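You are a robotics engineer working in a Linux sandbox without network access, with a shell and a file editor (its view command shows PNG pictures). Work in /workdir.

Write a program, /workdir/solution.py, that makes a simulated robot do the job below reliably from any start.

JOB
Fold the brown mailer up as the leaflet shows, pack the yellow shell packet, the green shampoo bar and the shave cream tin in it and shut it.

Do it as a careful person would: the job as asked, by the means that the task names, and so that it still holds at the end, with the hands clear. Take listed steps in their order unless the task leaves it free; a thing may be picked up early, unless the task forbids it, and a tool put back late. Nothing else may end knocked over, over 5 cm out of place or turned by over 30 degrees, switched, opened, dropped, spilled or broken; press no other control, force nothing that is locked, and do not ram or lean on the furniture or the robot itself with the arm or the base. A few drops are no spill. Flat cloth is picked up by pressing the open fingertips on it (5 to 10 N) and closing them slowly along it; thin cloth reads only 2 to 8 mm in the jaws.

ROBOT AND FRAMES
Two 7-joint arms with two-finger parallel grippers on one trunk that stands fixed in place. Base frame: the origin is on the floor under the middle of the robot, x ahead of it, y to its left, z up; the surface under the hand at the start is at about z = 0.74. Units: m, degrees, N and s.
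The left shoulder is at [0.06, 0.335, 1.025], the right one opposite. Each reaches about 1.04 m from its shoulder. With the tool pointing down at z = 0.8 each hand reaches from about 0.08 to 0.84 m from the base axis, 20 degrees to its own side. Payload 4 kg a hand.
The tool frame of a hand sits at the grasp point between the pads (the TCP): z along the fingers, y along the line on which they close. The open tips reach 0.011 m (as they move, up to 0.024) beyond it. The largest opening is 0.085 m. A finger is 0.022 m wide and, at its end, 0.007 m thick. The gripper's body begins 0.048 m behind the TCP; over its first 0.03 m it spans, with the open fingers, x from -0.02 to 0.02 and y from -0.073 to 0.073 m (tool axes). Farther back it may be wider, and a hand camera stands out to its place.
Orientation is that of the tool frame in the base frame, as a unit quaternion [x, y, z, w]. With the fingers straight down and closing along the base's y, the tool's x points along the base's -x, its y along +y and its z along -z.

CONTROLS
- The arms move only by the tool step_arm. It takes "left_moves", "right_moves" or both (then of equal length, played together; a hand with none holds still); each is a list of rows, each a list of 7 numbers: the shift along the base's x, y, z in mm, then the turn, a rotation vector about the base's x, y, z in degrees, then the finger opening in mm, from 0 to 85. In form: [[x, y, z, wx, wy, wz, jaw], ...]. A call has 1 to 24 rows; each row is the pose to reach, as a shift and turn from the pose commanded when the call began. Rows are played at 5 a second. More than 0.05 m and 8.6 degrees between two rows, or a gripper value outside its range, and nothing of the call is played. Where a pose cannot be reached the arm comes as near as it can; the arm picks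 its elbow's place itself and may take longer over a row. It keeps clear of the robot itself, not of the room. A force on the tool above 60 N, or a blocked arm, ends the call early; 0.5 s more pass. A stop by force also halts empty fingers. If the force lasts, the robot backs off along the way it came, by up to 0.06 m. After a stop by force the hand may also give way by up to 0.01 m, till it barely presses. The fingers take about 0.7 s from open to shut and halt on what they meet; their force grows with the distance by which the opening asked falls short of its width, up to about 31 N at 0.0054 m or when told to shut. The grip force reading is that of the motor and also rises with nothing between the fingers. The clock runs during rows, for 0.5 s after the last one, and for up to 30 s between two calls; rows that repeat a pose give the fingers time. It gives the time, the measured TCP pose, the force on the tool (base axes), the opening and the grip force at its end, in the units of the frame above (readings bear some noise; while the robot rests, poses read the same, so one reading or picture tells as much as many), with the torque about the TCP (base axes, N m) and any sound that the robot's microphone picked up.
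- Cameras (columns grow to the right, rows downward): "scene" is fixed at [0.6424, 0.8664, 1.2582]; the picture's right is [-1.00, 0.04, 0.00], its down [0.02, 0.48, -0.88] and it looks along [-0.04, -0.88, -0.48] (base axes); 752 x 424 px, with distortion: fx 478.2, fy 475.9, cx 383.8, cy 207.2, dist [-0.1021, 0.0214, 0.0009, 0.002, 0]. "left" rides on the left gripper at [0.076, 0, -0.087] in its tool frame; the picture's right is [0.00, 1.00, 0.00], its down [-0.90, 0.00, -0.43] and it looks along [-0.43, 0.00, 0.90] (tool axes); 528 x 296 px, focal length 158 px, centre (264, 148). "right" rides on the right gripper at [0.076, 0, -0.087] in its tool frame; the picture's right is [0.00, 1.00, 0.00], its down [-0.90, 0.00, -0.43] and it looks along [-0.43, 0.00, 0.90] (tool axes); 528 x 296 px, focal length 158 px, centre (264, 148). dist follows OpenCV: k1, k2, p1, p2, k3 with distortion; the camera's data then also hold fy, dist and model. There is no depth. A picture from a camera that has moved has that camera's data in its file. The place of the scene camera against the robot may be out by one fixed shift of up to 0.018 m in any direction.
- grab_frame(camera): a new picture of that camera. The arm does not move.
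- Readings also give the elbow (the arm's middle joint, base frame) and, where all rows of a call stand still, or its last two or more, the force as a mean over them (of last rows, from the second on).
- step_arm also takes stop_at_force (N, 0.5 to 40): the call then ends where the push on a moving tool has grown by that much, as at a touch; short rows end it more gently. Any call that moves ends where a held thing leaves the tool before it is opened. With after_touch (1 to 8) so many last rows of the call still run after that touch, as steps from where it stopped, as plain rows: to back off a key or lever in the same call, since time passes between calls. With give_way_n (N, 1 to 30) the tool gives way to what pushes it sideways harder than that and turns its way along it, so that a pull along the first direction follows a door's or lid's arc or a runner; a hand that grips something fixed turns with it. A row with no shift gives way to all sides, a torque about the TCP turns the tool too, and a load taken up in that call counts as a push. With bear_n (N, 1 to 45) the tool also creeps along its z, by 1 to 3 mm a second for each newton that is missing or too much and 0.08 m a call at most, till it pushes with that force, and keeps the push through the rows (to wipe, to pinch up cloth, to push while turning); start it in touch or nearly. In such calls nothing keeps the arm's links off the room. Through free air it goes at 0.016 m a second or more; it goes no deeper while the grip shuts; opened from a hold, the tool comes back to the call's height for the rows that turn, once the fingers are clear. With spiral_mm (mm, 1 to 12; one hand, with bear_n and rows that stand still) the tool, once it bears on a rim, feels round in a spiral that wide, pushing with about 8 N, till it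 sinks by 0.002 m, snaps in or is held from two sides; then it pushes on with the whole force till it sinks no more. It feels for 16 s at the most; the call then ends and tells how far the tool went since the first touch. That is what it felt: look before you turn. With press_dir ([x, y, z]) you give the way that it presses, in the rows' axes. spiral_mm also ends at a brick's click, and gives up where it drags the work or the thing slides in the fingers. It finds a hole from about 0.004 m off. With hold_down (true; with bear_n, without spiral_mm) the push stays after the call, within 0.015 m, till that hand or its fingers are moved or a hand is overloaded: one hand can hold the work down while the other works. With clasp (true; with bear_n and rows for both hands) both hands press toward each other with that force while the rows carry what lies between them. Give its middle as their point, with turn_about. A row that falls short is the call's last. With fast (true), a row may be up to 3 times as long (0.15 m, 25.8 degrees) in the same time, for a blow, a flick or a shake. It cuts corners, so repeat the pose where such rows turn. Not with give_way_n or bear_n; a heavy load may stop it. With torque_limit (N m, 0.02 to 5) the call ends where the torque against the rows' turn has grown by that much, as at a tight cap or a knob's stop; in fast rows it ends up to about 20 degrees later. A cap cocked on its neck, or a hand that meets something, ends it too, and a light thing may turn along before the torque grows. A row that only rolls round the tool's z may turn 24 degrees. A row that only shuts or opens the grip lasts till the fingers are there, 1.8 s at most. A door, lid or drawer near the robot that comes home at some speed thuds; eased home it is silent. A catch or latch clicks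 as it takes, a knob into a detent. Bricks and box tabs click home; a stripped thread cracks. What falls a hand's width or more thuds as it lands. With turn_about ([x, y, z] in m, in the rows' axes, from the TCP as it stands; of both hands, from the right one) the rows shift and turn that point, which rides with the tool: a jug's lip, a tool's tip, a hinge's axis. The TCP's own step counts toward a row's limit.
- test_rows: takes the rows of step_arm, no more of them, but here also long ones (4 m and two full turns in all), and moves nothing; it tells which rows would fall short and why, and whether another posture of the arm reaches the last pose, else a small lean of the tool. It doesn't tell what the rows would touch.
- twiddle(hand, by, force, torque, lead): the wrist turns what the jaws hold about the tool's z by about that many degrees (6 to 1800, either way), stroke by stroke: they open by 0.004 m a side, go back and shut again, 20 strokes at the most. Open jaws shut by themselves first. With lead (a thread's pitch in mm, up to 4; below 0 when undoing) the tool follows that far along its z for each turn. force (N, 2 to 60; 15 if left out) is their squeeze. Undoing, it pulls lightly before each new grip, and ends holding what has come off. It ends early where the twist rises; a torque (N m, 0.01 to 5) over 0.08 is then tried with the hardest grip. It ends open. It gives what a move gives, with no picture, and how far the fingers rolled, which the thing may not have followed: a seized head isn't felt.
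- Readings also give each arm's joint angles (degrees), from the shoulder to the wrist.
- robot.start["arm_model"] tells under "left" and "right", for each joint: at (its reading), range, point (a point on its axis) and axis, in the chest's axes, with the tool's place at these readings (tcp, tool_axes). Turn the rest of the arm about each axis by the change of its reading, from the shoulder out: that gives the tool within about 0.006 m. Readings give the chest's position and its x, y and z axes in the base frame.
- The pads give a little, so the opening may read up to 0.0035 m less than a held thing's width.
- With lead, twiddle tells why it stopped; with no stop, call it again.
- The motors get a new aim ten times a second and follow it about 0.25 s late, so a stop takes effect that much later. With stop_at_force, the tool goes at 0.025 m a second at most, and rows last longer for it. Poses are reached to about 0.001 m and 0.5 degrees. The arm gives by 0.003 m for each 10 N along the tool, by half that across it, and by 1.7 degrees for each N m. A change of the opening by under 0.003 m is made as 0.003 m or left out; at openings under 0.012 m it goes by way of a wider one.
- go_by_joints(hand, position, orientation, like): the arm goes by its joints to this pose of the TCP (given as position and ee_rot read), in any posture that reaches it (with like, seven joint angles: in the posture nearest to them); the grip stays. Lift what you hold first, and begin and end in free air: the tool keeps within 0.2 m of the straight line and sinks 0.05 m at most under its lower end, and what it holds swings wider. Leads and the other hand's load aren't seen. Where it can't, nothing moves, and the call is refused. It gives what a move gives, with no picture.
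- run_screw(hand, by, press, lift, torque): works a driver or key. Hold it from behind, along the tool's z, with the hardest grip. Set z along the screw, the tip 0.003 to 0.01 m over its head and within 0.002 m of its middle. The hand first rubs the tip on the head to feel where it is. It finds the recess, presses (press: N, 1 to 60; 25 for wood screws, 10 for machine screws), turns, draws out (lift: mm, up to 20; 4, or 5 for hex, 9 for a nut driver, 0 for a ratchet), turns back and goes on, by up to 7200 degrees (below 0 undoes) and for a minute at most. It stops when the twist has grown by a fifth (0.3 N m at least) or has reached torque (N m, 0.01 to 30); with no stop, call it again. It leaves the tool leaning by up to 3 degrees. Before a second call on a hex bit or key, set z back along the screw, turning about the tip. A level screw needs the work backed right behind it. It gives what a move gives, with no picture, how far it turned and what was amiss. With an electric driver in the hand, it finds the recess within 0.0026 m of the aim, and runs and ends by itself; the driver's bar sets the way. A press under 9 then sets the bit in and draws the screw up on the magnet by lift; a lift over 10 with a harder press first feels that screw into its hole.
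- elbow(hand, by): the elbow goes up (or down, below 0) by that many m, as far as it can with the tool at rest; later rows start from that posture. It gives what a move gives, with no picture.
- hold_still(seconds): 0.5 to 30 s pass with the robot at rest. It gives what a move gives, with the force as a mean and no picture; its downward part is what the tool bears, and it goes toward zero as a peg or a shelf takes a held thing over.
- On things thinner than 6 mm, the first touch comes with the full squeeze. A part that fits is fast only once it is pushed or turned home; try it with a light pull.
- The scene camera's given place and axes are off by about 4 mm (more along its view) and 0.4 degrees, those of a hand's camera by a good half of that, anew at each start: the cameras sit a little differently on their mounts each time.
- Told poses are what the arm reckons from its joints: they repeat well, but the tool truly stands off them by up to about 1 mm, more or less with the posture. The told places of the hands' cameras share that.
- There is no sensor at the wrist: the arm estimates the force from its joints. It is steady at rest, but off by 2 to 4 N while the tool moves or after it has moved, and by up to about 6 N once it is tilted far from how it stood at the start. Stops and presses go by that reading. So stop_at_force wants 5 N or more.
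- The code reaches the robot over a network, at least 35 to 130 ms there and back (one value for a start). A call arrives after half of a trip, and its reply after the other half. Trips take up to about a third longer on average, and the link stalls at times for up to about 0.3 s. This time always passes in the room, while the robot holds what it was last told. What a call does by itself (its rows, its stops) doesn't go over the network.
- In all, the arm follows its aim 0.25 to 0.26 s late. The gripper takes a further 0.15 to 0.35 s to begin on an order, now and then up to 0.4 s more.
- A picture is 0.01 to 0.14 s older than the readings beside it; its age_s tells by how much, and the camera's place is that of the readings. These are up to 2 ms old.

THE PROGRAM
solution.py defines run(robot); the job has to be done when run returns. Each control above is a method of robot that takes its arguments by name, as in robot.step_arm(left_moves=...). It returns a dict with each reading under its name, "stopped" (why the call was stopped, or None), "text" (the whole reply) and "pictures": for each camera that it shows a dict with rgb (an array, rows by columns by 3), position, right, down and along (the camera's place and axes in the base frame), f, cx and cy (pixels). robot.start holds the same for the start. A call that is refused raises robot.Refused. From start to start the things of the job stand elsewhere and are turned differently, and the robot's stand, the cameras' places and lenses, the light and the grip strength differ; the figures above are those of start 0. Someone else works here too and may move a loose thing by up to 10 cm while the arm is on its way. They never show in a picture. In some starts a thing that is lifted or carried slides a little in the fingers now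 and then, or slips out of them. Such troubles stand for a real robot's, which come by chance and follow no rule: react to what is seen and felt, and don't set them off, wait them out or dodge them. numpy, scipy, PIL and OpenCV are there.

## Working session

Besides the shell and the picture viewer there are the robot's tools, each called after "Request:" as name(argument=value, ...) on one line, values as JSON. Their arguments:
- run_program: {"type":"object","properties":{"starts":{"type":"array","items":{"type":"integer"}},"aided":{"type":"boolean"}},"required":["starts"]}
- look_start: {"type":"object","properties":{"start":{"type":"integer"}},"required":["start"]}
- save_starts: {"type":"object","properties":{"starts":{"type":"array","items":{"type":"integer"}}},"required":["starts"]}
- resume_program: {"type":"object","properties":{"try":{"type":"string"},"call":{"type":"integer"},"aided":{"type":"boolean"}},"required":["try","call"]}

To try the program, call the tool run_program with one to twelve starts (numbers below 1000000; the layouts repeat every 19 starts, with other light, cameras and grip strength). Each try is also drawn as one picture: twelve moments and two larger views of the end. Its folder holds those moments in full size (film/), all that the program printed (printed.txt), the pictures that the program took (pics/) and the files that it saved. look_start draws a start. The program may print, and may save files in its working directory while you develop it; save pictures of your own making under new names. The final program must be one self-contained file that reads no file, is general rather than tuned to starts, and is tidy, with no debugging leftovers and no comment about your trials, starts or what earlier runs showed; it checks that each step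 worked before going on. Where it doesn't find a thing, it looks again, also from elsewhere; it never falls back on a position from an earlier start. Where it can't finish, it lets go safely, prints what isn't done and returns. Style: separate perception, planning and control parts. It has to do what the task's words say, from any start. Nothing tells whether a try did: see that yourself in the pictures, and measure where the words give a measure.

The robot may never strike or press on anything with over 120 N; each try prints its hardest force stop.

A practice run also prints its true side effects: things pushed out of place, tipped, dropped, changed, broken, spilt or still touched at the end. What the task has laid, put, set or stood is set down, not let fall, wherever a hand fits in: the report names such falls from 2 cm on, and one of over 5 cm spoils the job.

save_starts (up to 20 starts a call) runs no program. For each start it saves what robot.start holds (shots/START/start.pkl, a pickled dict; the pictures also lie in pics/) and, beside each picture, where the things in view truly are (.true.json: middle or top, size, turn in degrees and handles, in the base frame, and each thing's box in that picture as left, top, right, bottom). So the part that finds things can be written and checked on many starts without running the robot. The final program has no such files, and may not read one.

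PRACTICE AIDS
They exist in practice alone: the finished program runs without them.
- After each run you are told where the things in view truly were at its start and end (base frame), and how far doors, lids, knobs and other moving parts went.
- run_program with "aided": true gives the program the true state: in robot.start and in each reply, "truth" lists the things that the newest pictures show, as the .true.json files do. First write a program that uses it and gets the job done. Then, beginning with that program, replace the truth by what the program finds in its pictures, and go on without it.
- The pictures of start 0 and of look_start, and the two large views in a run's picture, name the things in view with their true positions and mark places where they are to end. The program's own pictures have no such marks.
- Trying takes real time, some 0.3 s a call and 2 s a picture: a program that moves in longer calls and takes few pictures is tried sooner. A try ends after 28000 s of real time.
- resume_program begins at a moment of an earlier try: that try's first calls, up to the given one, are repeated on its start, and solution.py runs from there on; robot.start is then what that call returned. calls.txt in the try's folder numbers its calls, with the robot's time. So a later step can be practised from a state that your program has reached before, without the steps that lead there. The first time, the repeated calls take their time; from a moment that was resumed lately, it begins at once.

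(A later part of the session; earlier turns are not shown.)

View /workdir/tmp/a.png

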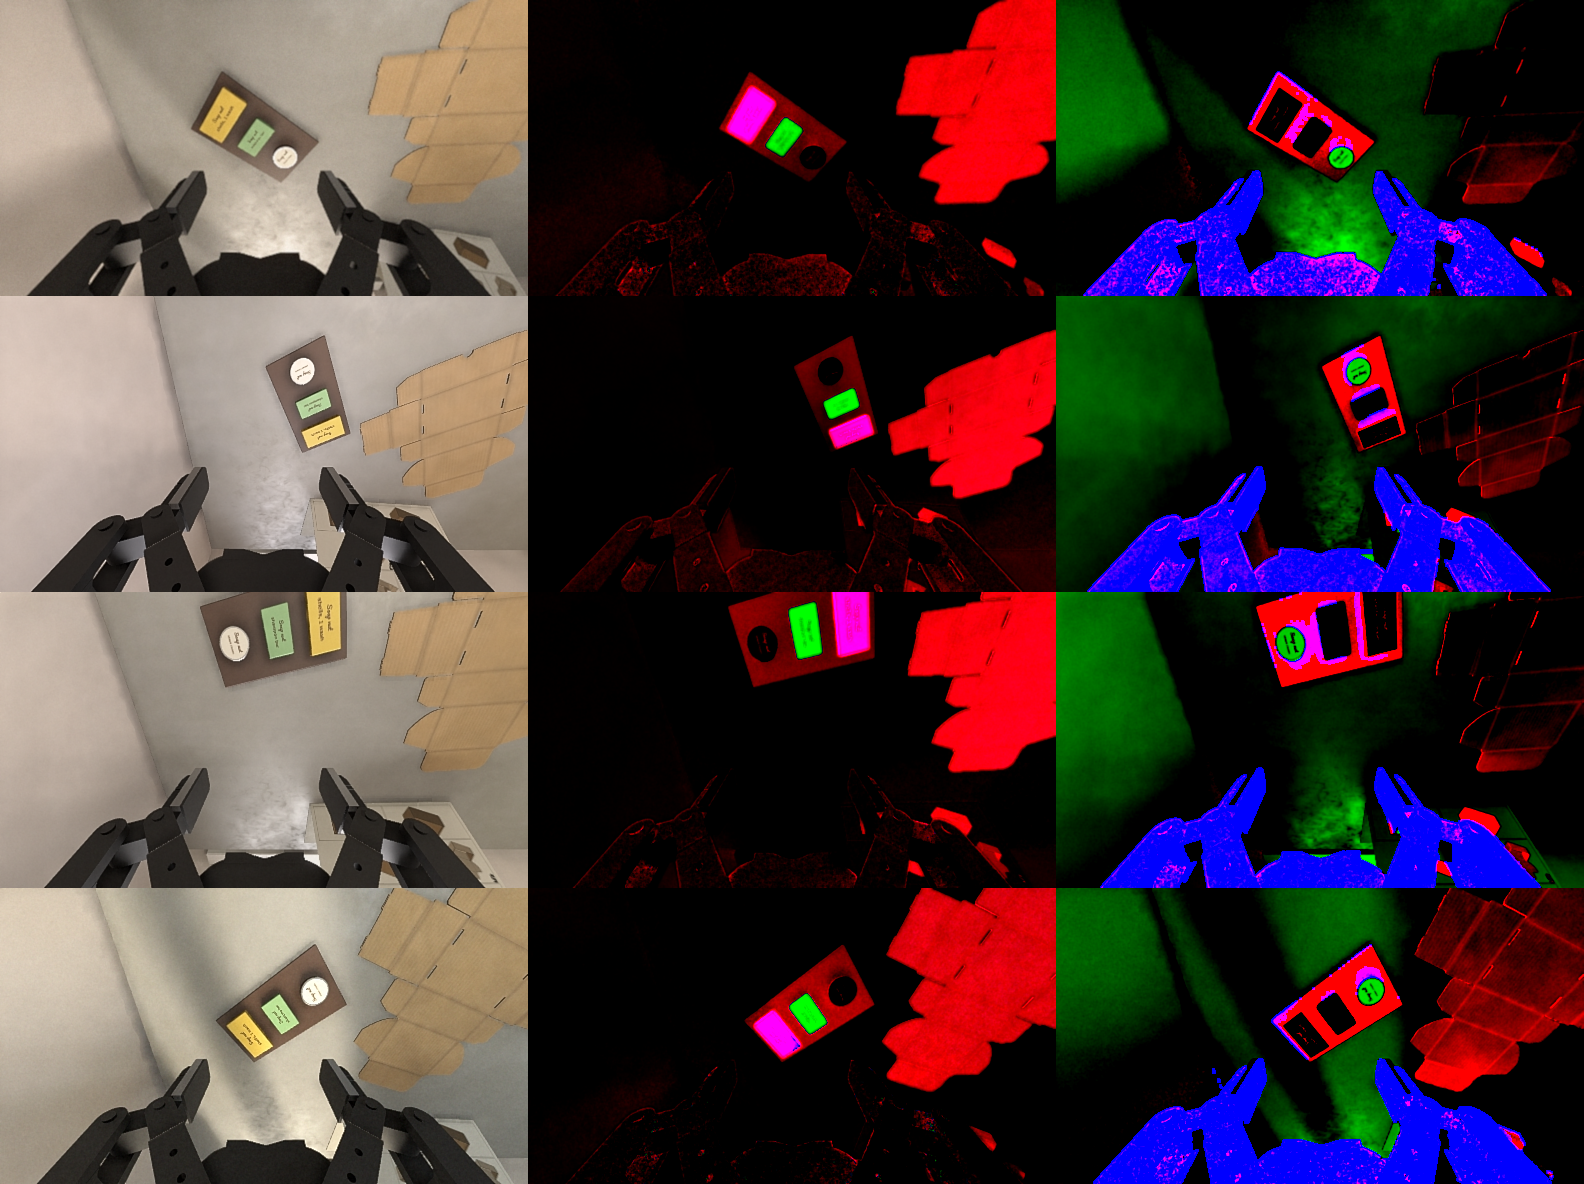

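```bash
cd /workdir; ls; ls dev src; wc -l dev/*.py src/*.py
```

```text
dev
pics
runs
shots
solution.py
src
start0
tmp
dev:
base.py
colstat.py
geo.py
kin.py
last.sh
lib.py
mk.sh
mock.py
mont.py
shape.py
show.sh
st1.py
st2.py
t_blank.py
t_goods.py
t_maps.py
topview.py

src:
10_geometry.py
20_perception.py
  195 dev/base.py
   20 dev/colstat.py
   25 dev/geo.py
   52 dev/kin.py
   47 dev/lib.py
   55 dev/mock.py
   15 dev/mont.py
   98 dev/shape.py
  113 dev/st1.py
   59 dev/st2.py
   23 dev/t_blank.py
   20 dev/t_goods.py
   10 dev/t_maps.py
   14 dev/topview.py
  196 src/10_geometry.py
  321 src/20_perception.py
 1263 total
```

```bash
cd /workdir; cat src/10_geometry.py src/20_perception.py
```

```text
"""Fold the brown mailer, pack the three goods in it and shut it.

Lengths are in mm and angles in degrees. The mailer's own frame has its origin on the table under
the middle of the floor panel, x toward the right side wall, y toward the lid and z up.

Parts: geometry and models, perception, planning, control, and the job that ties them together.
"""
from collections import namedtuple
import re

import cv2
import numpy as np
from scipy.spatial.transform import Rotation

# ======================================================================================
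# Geometry and models
# ======================================================================================

X, Y, Z = np.eye(3)
TABLE = 740.0
SIDE = {-1: 'left', 1: 'right'}
END = {-1: 'front', 1: 'back'}


def vec(*values):
    return np.array(values, float)


def unit(v):
    return np.asarray(v, float) / np.linalg.norm(v)


def cos_sin(angle):
    return np.cos(np.radians(angle)), np.sin(np.radians(angle))


def heading(azimuth):
    return vec(*cos_sin(azimuth), 0)


def azimuth_of(v):
    return np.degrees(np.arctan2(v[1], v[0]))


def wrap(angle, period=360.0):
    return (angle + period / 2) % period - period / 2


def rot(axis, angle):
    x, y, z = unit(axis)
    c, s = cos_sin(angle)
    k = np.array([[0, -z, y], [z, 0, -x], [-y, x, 0]])
    return np.eye(3) + s * k + (1 - c) * k @ k


def turn_between(start, end):
    """Rotation vector in degrees that takes the axes start to the axes end."""
    return Rotation.from_matrix(end @ start.T).as_rotvec(degrees=True)


def turned(rotation_vector):
    return Rotation.from_rotvec(rotation_vector, degrees=True).as_matrix()


def rectangle(x0, x1, y0, y1):
    return [(x0, y0), (x1, y0), (x1, y1), (x0, y1)]


def round_outline(radius, corners=20):
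    return [radius * vec(*cos_sin(a)) for a in np.arange(corners) * 360 / corners]


def rim_points(outline, spacing):
    """Points along a counter-clockwise outline, and the outline's direction at each."""
    points, directions = [], []
    for a, b in zip(outline, np.roll(outline, -1, 0)):
        count = max(1, round(np.linalg.norm(b - a) / spacing))
        points += [a + (b - a) * (i + 0.5) / count for i in range(count)]
        directions += [unit(b - a)] * count
    return np.array(points), np.array(directions)


class Slab:
    """A flat piece of some thickness, which may hang on a hinge of its parent piece."""

    def __init__(self, outline, thickness, parent=None, hinge=(0, 0), axis=X):
        outline = np.array(outline, float)
        if cv2.contourArea(outline.astype(np.float32), True) < 0:
            outline = outline[::-1]
        self.outline, self.thickness = outline, thickness
        self.parent, self.hinge, self.axis = parent, vec(*hinge, thickness / 2), axis
        heights = (0, thickness)
        self.corners = np.array([(x, y, z) for z in heights for x, y in outline])
        points, directions = rim_points(outline, 5.0)
        self.samples = np.array([(x, y, z) for z in heights for x, y in points])
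        self.along = np.array([(x, y, 0) for _ in heights for x, y in directions])
        self.outward = np.cross(self.along, Z)


class Body:
    """Hinged slabs at some place. Its state holds x, y, z, yaw, pitch and each hinge's angle."""

    def __init__(self, slabs, colour, **state):
        self.slabs, self.colour = slabs, colour
        self.state = dict.fromkeys(['x', 'y', 'yaw', 'pitch', *slabs], 0.0)
        self.state.update({'z': TABLE, **state})

    @property
    def origin(self):
        return vec(self.state['x'], self.state['y'], self.state['z'])

    @property
    def axes(self):
        return rot(Z, self.state['yaw']) @ rot(Y, self.state['pitch'])

    def copy(self, changes=()):
        return Body(self.slabs, self.colour, **{**self.state, **dict(changes)})

    def to_base(self, points):
        return np.asarray(points, float) @ self.axes.T + self.origin

    def to_own(self, points):
        return (np.asarray(points, float) - self.origin) @ self.axes

    def frames(self):
        """Each slab's axes and origin in the base frame."""
        frames = {None: (self.axes, self.origin)}
        for name, slab in self.slabs.items():
            axes, origin = frames[slab.parent]
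            if self.state[name]:
                fold = rot(slab.axis, self.state[name])
                axes, origin = axes @ fold, origin + axes @ (slab.hinge - fold @ slab.hinge)
            frames[name] = (axes, origin)
        return frames

    def corners(self):
        frames = self.frames()
        return [slab.corners @ frames[name][0].T + frames[name][1] for name, slab in self.slabs.items()]


CARD = 3.0
FLOOR_X, FLOOR_Y = 98.3, 59.0
WALL = 71.0
EAR_X = 95.0
STRIP = 7.0
CHAIN_END = 245.5
LID, LID_X = 114.6, 87.0
TUCK_X = 83.0


def mailer_panels():
    """The die-cut blank, with the hinge of each panel."""
    def mirrored(points, sx, sy=1):
        return [(sx * x, sy * y) for x, y in points]

    def symmetric(points):
        return points + mirrored(points, -1)[::-1]

    top, roll, lid_end = FLOOR_Y + WALL, FLOOR_X + WALL, FLOOR_Y + WALL + LID
    front = symmetric([(EAR_X, -FLOOR_Y), (EAR_X, -top), (10, -top), (7, 7 - top), (2, 10 - top)])
    tuck = symmetric([(TUCK_X, lid_end), (TUCK_X, 290), (77, 304), (64, 309)])
    ear = [(EAR_X, 61.5), (146, 61.5), (150, 65), (150, 112), (125, 126), (EAR_X, 127.5)]
    inner = [(roll + STRIP, -55.5), (CHAIN_END, -53), (CHAIN_END, -43), (248, -41), (248, -21), (CHAIN_END, -19)]
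    inner += mirrored(inner, 1, -1)[::-1]
    wing = [(LID_X, 131), (100, 134), (120, 145), (135, 160), (150, 180), (150, 216), (LID_X, 238)]
    panels = {
        'floor': Slab(rectangle(-FLOOR_X, FLOOR_X, -FLOOR_Y, FLOOR_Y), CARD),
        'front': Slab(front, CARD, 'floor', (0, -FLOOR_Y), -X),
        'back': Slab(rectangle(-EAR_X, EAR_X, FLOOR_Y, top), CARD, 'floor', (0, FLOOR_Y), X),
        'lid': Slab(rectangle(-LID_X, LID_X, top, lid_end), CARD, 'back', (0, top), X),
        'tuck': Slab(tuck, CARD, 'lid', (0, lid_end), X)}
    for sx, side in SIDE.items():
        def hung(outline, parent, x, sy=1):
            return Slab(mirrored(outline, sx, sy), CARD, parent, (sx * x, 0), -sx * Y)
        for sy, end in END.items():
            panels[f'{side} {end} ear'] = hung(ear, end, EAR_X, sy)
        panels[f'{side} wall'] = hung(rectangle(FLOOR_X, roll, -60, 60), 'floor', FLOOR_X)
        panels[f'{side} strip'] = hung(rectangle(roll, roll + STRIP, -56, 56), f'{side} wall', roll)
        panels[f'{side} inner wall'] = hung(inner, f'{side} strip', roll + STRIP)
        panels[f'{side} wing'] = hung(wing, 'lid', LID_X)
    return panels


Good = namedtuple('Good', 'name colour outline width height round')
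GOODS = (Good('yellow shell packet', 'yellow', rectangle(-50, 50, -26, 26), 52, 17, False),
         Good('green shampoo bar', 'green', rectangle(-37.5, 37.5, -22.5, 22.5), 45, 16, False),
         Good('shave cream tin', 'white', round_outline(27), 54, 16, True))
BOARD = Slab(rectangle(-70, 70, -125, 125), 8.0)

PAD_HALF, PAD, FINGER = 11.0, 7.0, 14.5


def tip_beyond_tcp(jaw):
    """How far the fingertips stand beyond the TCP; they swing on 57.5 mm links."""
    return np.sqrt(57.5 ** 2 - (jaw / 2 - 5.7) ** 2) - 33.0


# ======================================================================================
# Perception
# ======================================================================================

MOUNT = tuple(f'mount {axis}' for axis in ('x', 'y', 'z', 'rx', 'ry', 'rz'))


def ramp(value, low, high):
    return np.clip((value - low) / (high - low), 0, 1)


class Camera:
    """What is learnt about one camera: its colour cast and how far it sits off its told place."""

    def __init__(self, picture):
        rgb = picture['rgb'].reshape(-1, 3).astype(float)
        rgb = rgb[(rgb.min(1) > 90) & (rgb.max(1) < 245)]
        chroma = np.log(rgb[:, :2] / rgb[:, 1:])
        grey = np.median(chroma[np.abs(chroma).sum(1) < 0.3], axis=0)
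        for radius in (0.08, 0.05, 0.03):
            grey = np.median(chroma[np.linalg.norm(chroma - grey, axis=1) < radius], axis=0)
        self.gain = np.exp([-grey[0], 0, grey[1]]).astype(np.float32)
        self.state = dict.fromkeys(MOUNT, 0.0)


class View:
    """One picture: its projection, and maps of how far each pixel has each colour of interest."""

    NEAR = 15.0

    def __init__(self, picture, camera, blockers=()):
        self.camera = camera
        self.position = 1000 * np.asarray(picture['position'])
        self.told_axes = np.column_stack([picture[k] for k in ('right', 'down', 'along')])
        self.focal = vec(picture['f'], picture.get('fy', picture['f']))
        self.centre = vec(picture['cx'], picture['cy']) - 0.5
        self.distortion = picture.get('dist')
        self.height, self.width = picture['rgb'].shape[:2]
        self.remount()
        rgb = cv2.GaussianBlur(picture['rgb'].astype(np.float32), (0, 0), 0.6) * camera.gain + 6
        red, green, blue = rgb.transpose(2, 0, 1)
        warm, yellow = np.log(red / green), np.log(green / blue)
        tan = yellow + 0.5 * warm
        plain = (np.abs(warm) < 0.07) & (np.abs(yellow) < 0.1)
        grey = np.percentile(green[plain], 75) if plain.any() else 160.0
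        hidden = ((green < 0.47 * max(grey, 140)) & (tan < 0.13)).astype(np.uint8)
        for centre, radius in blockers:
            depth = self.to_camera(centre)[2]
            if depth > radius / 2:
                edge = centre + radius * unit(np.cross(centre - self.position, self.axes[:, 1]))
                middle, rim = self.project([centre, edge])
                if np.abs([middle, rim]).max() < 5000:
                    cv2.circle(hidden, tuple(map(int, middle)), int(np.linalg.norm(rim - middle)), 1, -1)
        self.known = cv2.dilate(hidden, np.ones((3, 3), np.uint8)) == 0
        self.light = green / grey
        self.shade = {
            'card': np.minimum(tan, 0.45) / 0.3 * ramp(warm, 0.0, 0.05),
            'yellow': ramp(yellow - warm, 0.08, 0.5) * ramp(warm, -0.06, 0.0),
            'green': ramp(-warm, 0.0, 0.2) * ramp(yellow - warm, 0.1, 0.3),
            'white': ramp(self.light, 0.9, 1.4) * ramp(np.hypot(warm, yellow), 0.2, 0.1),
            'board': ramp(self.light, 0.85, 0.6) * ramp(warm, 0.03, 0.1)}
        self._votes = {}

    def remount(self):
        mount = vec(*self.camera.state.values())
        self.origin = self.position + self.told_axes @ mount[:3]
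        self.axes = self.told_axes @ turned(mount[3:])

    def to_camera(self, points):
        return (np.asarray(points, float) - self.origin) @ self.axes

    def to_pixels(self, points):
        flat = points[..., :2] / np.maximum(points[..., 2:], 1.0)
        if self.distortion is not None:
            k1, k2 = self.distortion[:2]
            square = np.minimum((flat ** 2).sum(-1, keepdims=True), 1.5)
            flat = flat * (1 + k1 * square + k2 * square ** 2)
        return flat * self.focal + self.centre

    def project(self, points):
        return self.to_pixels(self.to_camera(points))

    def read(self, image, pixels):
        """Values of an image at pixels (rows of points), 0 outside it."""
        return cv2.remap(image.astype(np.float32), pixels.astype(np.float32), None, cv2.INTER_LINEAR)

    def in_front(self, polygon):
        """The part of a polygon in camera coordinates that lies before the lens."""
        kept = []
        for a, b in zip(polygon, np.roll(polygon, -1, 0)):
            if a[2] >= self.NEAR:
                kept.append(a)
            if (a[2] >= self.NEAR) != (b[2] >= self.NEAR):
                kept.append(a + (b - a) * (self.NEAR - a[2]) / (b[2] - a[2]))
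        return np.array(kept).reshape(-1, 3)

    def silhouette(self, body, scale):
        """The body's mask in this picture, enlarged by scale."""
        mask = np.zeros((int(self.height * scale), int(self.width * scale)), np.uint8)
        for corners in body.corners():
            points = self.to_camera(corners)
            count = len(points) // 2
            faces = [points[:count], points[count:]]
            if scale > 1 or len(body.slabs) == 1:
                faces += [points[[i, (i + 1) % count, count + (i + 1) % count, count + i]] for i in range(count)]
            for face in faces:
                if face[:, 2].min() < self.NEAR:
                    face = self.in_front(face)
                if len(face):
                    pixels = (self.to_pixels(face) + 0.5) * scale - 0.5
                    cv2.fillPoly(mask, [np.round(pixels * 8).astype(np.int32)], 1, shift=3)
        return mask

    def votes(self, colour, scale):
        """Per pixel: 1 for that colour, -1 for any other, 0 where the robot hides the scene."""
        if (colour, scale) not in self._votes:
            votes = (2 * ramp(self.shade[colour], 0.45, 0.75) - 1) * self.known
            size = (int(self.width * scale), int(self.height * scale))
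            self._votes[colour, scale] = cv2.resize(votes.astype(np.float32), size, interpolation=cv2.INTER_AREA)
        return self._votes[colour, scale]


def coverage(body, views, scale=0.5):
    """Pixels of the body's colour inside its silhouettes, less those of other colours."""
    return sum(float(view.votes(body.colour, scale)[view.silhouette(body, scale) > 0].sum())
               for view in views) / scale ** 2


def climb(body, views, steps, rounds=4, scale=0.25):
    """Pattern search for the best coverage over the named parts of the state."""
    best = coverage(body, views, scale)
    for level in range(rounds):
        improved = True
        while improved:
            improved = False
            for name, step in steps.items():
                for sign in (1, -1):
                    trial = body.copy({name: body.state[name] + sign * step / 2 ** level})
                    score = coverage(trial, views, scale)
                    if score > best + 1:
                        body, best, improved = trial, score, True
    return best, body


def scan(body, views, name, values):
    """The value of one hinge that explains the pictures best."""
    return max(values, key=lambda value: coverage(body.copy({name: value}), views))


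class Outline:
    """Points of a body that lie on its silhouette in one view, matched to the picture's edges."""

    def __init__(self, body, view, search):
        self.view = view
        slabs = body.slabs.values()
        self.slab = np.concatenate([[i] * len(slab.samples) for i, slab in enumerate(slabs)])
        self.local = np.vstack([slab.samples for slab in slabs])
        along, outward = (np.vstack([getattr(slab, k) for slab in slabs]) for k in ('along', 'outward'))
        points = self.placed(body)
        pixels = view.project(points)
        tangent = view.project(self.placed(body, along)) - pixels
        length = np.linalg.norm(tangent, axis=1, keepdims=True)
        normal = tangent[:, ::-1] * (1, -1) / np.maximum(length, 1e-6)
        normal *= np.sign(((view.project(self.placed(body, outward)) - pixels) * normal).sum(1, keepdims=True))
        keep = (view.to_camera(points)[:, 2] > 2 * view.NEAR) & (length[:, 0] > 0.15)

        def across(offsets):
            return pixels[:, None] + normal[:, None] * np.asarray(offsets, float)[:, None]
        filled = view.read(view.silhouette(body, 3), (across([-3, -1.5, 0.6, 2, 4]) + 0.5) * 3 - 0.5)
        keep &= (filled[:, :2].min(1) > 0.9) & (filled[:, 2:].max(1) < 0.3)
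        keep &= view.read(view.known, across([-3, -1, 1, 3])).min(1) > 0.99

        offsets = np.arange(-search - 2, search + 2.25, 0.5)
        profile = view.read(view.shade[body.colour], across(offsets))
        profile[view.read(view.known, across(offsets)) < 0.99] = np.nan
        windows = np.lib.stride_tricks.sliding_window_view(profile, 9, axis=1)
        inside, outside = windows[..., :4].mean(2), windows[..., 5:].mean(2)
        drop = np.nan_to_num((inside - outside) * (inside > 0.55))
        best = np.clip((drop * (1 - 0.3 * np.abs(offsets[4:-4]) / search)).argmax(1), 1, drop.shape[1] - 2)
        before, peak, after = (drop[np.arange(len(best)), best + i] for i in (-1, 0, 1))
        shift = np.clip(0.5 * (before - after) / np.minimum(before - 2 * peak + after, -1e-6), -1, 1)
        self.slab, self.local, self.normal = self.slab[keep], self.local[keep], normal[keep]
        self.found = (peak > 0.22)[keep]
        self.target = (pixels + normal * (offsets[best + 4] + 0.5 * shift)[:, None])[keep]

    def placed(self, body, shift=0.0):
        frames = list(body.frames().values())[1:]
        axes, origins = (np.array([frame[i] for frame in frames])[self.slab] for i in (0, 1))
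        return np.einsum('nij,nj->ni', axes, self.local + shift) + origins

    def misfit(self, body):
        self.view.remount()
        return ((self.view.project(self.placed(body)) - self.target) * self.normal).sum(1)


Fit = namedtuple('Fit', 'body agreement count spread')


def refine(body, views, spreads, cameras=(), searches=(7, 5, 3, 2)):
    """Fits the named parts of the body's state, and the cameras' mounts, to the silhouette edges.

    spreads says how far each part may be off. The result tells what share of the expected edge
    points the pictures confirm, how many these are and how well each part is determined.
    """
    body = body.copy()
    free = [(body.state, name, spread, body.state[name]) for name, spread in spreads.items()]
    for camera in cameras:
        free += [(camera.state, name, spread, 0.0) for name, spread in zip(MOUNT, (2.5, 2.5, 3, 0.3, 0.3, 0.3))]
    stiffness = np.diag([entry[2] ** -2.0 for entry in free])
    for search in searches:
        outlines = [Outline(body, view, search) for view in views]
        found = np.concatenate([outline.found for outline in outlines])

        def misfit():
            return np.concatenate([outline.misfit(body) for outline in outlines])
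        error, slopes = misfit(), []
        for state, name, _, _ in free:
            state[name] += 0.05
            slopes.append((misfit() - error) / 0.05)
            state[name] -= 0.05
        slopes = np.array(slopes).T
        drift = vec(*(state[name] - prior for state, name, _, prior in free))
        step = np.zeros(len(free))
        for width in search * vec(1, 0.6, 0.4, 0.3, 0.25):
            weight = found / (1 + ((error + slopes @ step) / width) ** 2) ** 2 / 1.5
            information = slopes.T @ (slopes * weight[:, None]) + stiffness
            step = -np.linalg.solve(information, slopes.T @ (weight * error) + stiffness @ drift)
        for (state, name, _, _), change in zip(free, step):
            state[name] += change
        error = misfit()
    confirmed = int((found & (np.abs(error) < 1.3)).sum())
    spread = dict(zip(spreads, np.sqrt(np.diag(np.linalg.inv(information)))))
    return Fit(body, confirmed / max(len(found), 1), confirmed, spread)


class Plan:
    """The pictures laid out on a level plane, as seen from above."""

    CELL = 3.0
    LOW, HIGH = vec(100, -650), vec(950, 700)

    def __init__(self, views, height):
        xs, ys = (np.arange(low, high, self.CELL) for low, high in zip(self.LOW, self.HIGH))
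        self.points = np.stack([*np.meshgrid(xs, ys, indexing='ij'), np.full((len(xs), len(ys)), height)], -1)
        self.seen = []
        for view in views:
            local = view.to_camera(self.points)
            pixels = view.to_pixels(local)
            weight = view.read(view.known, pixels) * (local[..., 2] > view.NEAR)
            self.seen.append((view, pixels, weight * (300 / np.linalg.norm(local, axis=-1)) ** 4))

    def mean(self, image_of):
        """The mean of a map over the views that show each cell, the nearest counting most."""
        total = sum(weight for _, _, weight in self.seen)
        return sum(weight * view.read(image_of(view), pixels)
                   for view, pixels, weight in self.seen) / np.maximum(total, 1e-6)

    def place(self, index):
        return self.LOW + self.CELL * np.asarray(index, float)

    def match(self, votes, body, yaws):
        """The flat body at the place and yaw at which it collects the most votes."""
        outlines = [slab.outline for slab in body.slabs.values()]
        half = int(np.linalg.norm(np.vstack(outlines), axis=1).max() / self.CELL) + 2
        padded = np.pad(votes.astype(np.float32), half)
        best = (-np.inf,)
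        for yaw in yaws:
            stamp = np.zeros((2 * half + 1,) * 2, np.float32)
            for outline in outlines:
                cells = (outline @ rot(Z, yaw)[:2, :2].T / self.CELL + half)[:, ::-1]
                cv2.fillPoly(stamp, [np.round(cells).astype(np.int32)], 1.0)
            score = cv2.matchTemplate(padded, stamp, cv2.TM_CCORR) / stamp.sum()
            index = np.unravel_index(score.argmax(), score.shape)
            best = max(best, (float(score[index]), *self.place(index), yaw))
        return best[0], body.copy(zip(('x', 'y', 'yaw'), best[1:]))


PLACE = {'x': 15, 'y': 15, 'yaw': 8}


def find_blank(views):
    plan = Plan(views, TABLE + CARD)
    votes = plan.mean(lambda view: view.votes('card', 1))
    score, blank = plan.match(votes, Body(mailer_panels(), 'card'), range(-180, 180, 4))
    fit = refine(blank, views, PLACE)
    return fit.body if score > 0.4 and fit.agreement > 0.4 else None


def find_board(views):
    """The goods board; the goods on it count as part of it."""
    plan = Plan(views, TABLE + BOARD.thickness)
    votes = plan.mean(lambda view: 2 * np.max([view.shade[c] for c in ('board', 'yellow', 'green')], 0) - view.known)
    votes[plan.points[..., 0] < find_table_edge(views) + 10] = -1
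    score, board = plan.match(votes, Body({'board': BOARD}, 'board'), range(-90, 90, 4))
    return board if score > 0.3 else None


def find_table_edge(views):
    """The x at which the dark floor gives way to the table top."""
    plan = Plan(views, TABLE)
    light = plan.mean(lambda view: np.minimum(view.light, 1.0))
    card = plan.mean(lambda view: view.votes('card', 1)) > 0
    step = (light[4:] - light[:-4]) * (light[:-4] > 0.05) * ~card[4:]
    ahead = plan.points[2:-2, 0, 0]
    return ahead[np.argmax(np.clip(step, 0, 0.3)[:, np.abs(plan.points[0, :, 1]) < 400].sum(1) * (ahead < 480))]


def good_body(good, **state):
    return Body({'good': Slab(good.outline, good.height)}, good.colour, **state)


def find_good(good, views, floor, allowed):
    """A good that lies flat at the height floor, in a cell that allowed(points) accepts."""
    plan = Plan(views, floor + good.height)
    votes = plan.mean(lambda view: view.votes(good.colour, 1))
    votes[~allowed(plan.points)] = -1
    score, body = plan.match(votes, good_body(good, z=floor), [0] if good.round else range(-90, 90, 6))
    fit = refine(body, views, {'x': 10, 'y': 10, 'yaw': 0.01 if good.round else 10}, searches=(5, 3, 2))
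    return fit.body if score > 0.3 and fit.agreement > 0.5 and fit.count >= 10 else None
```

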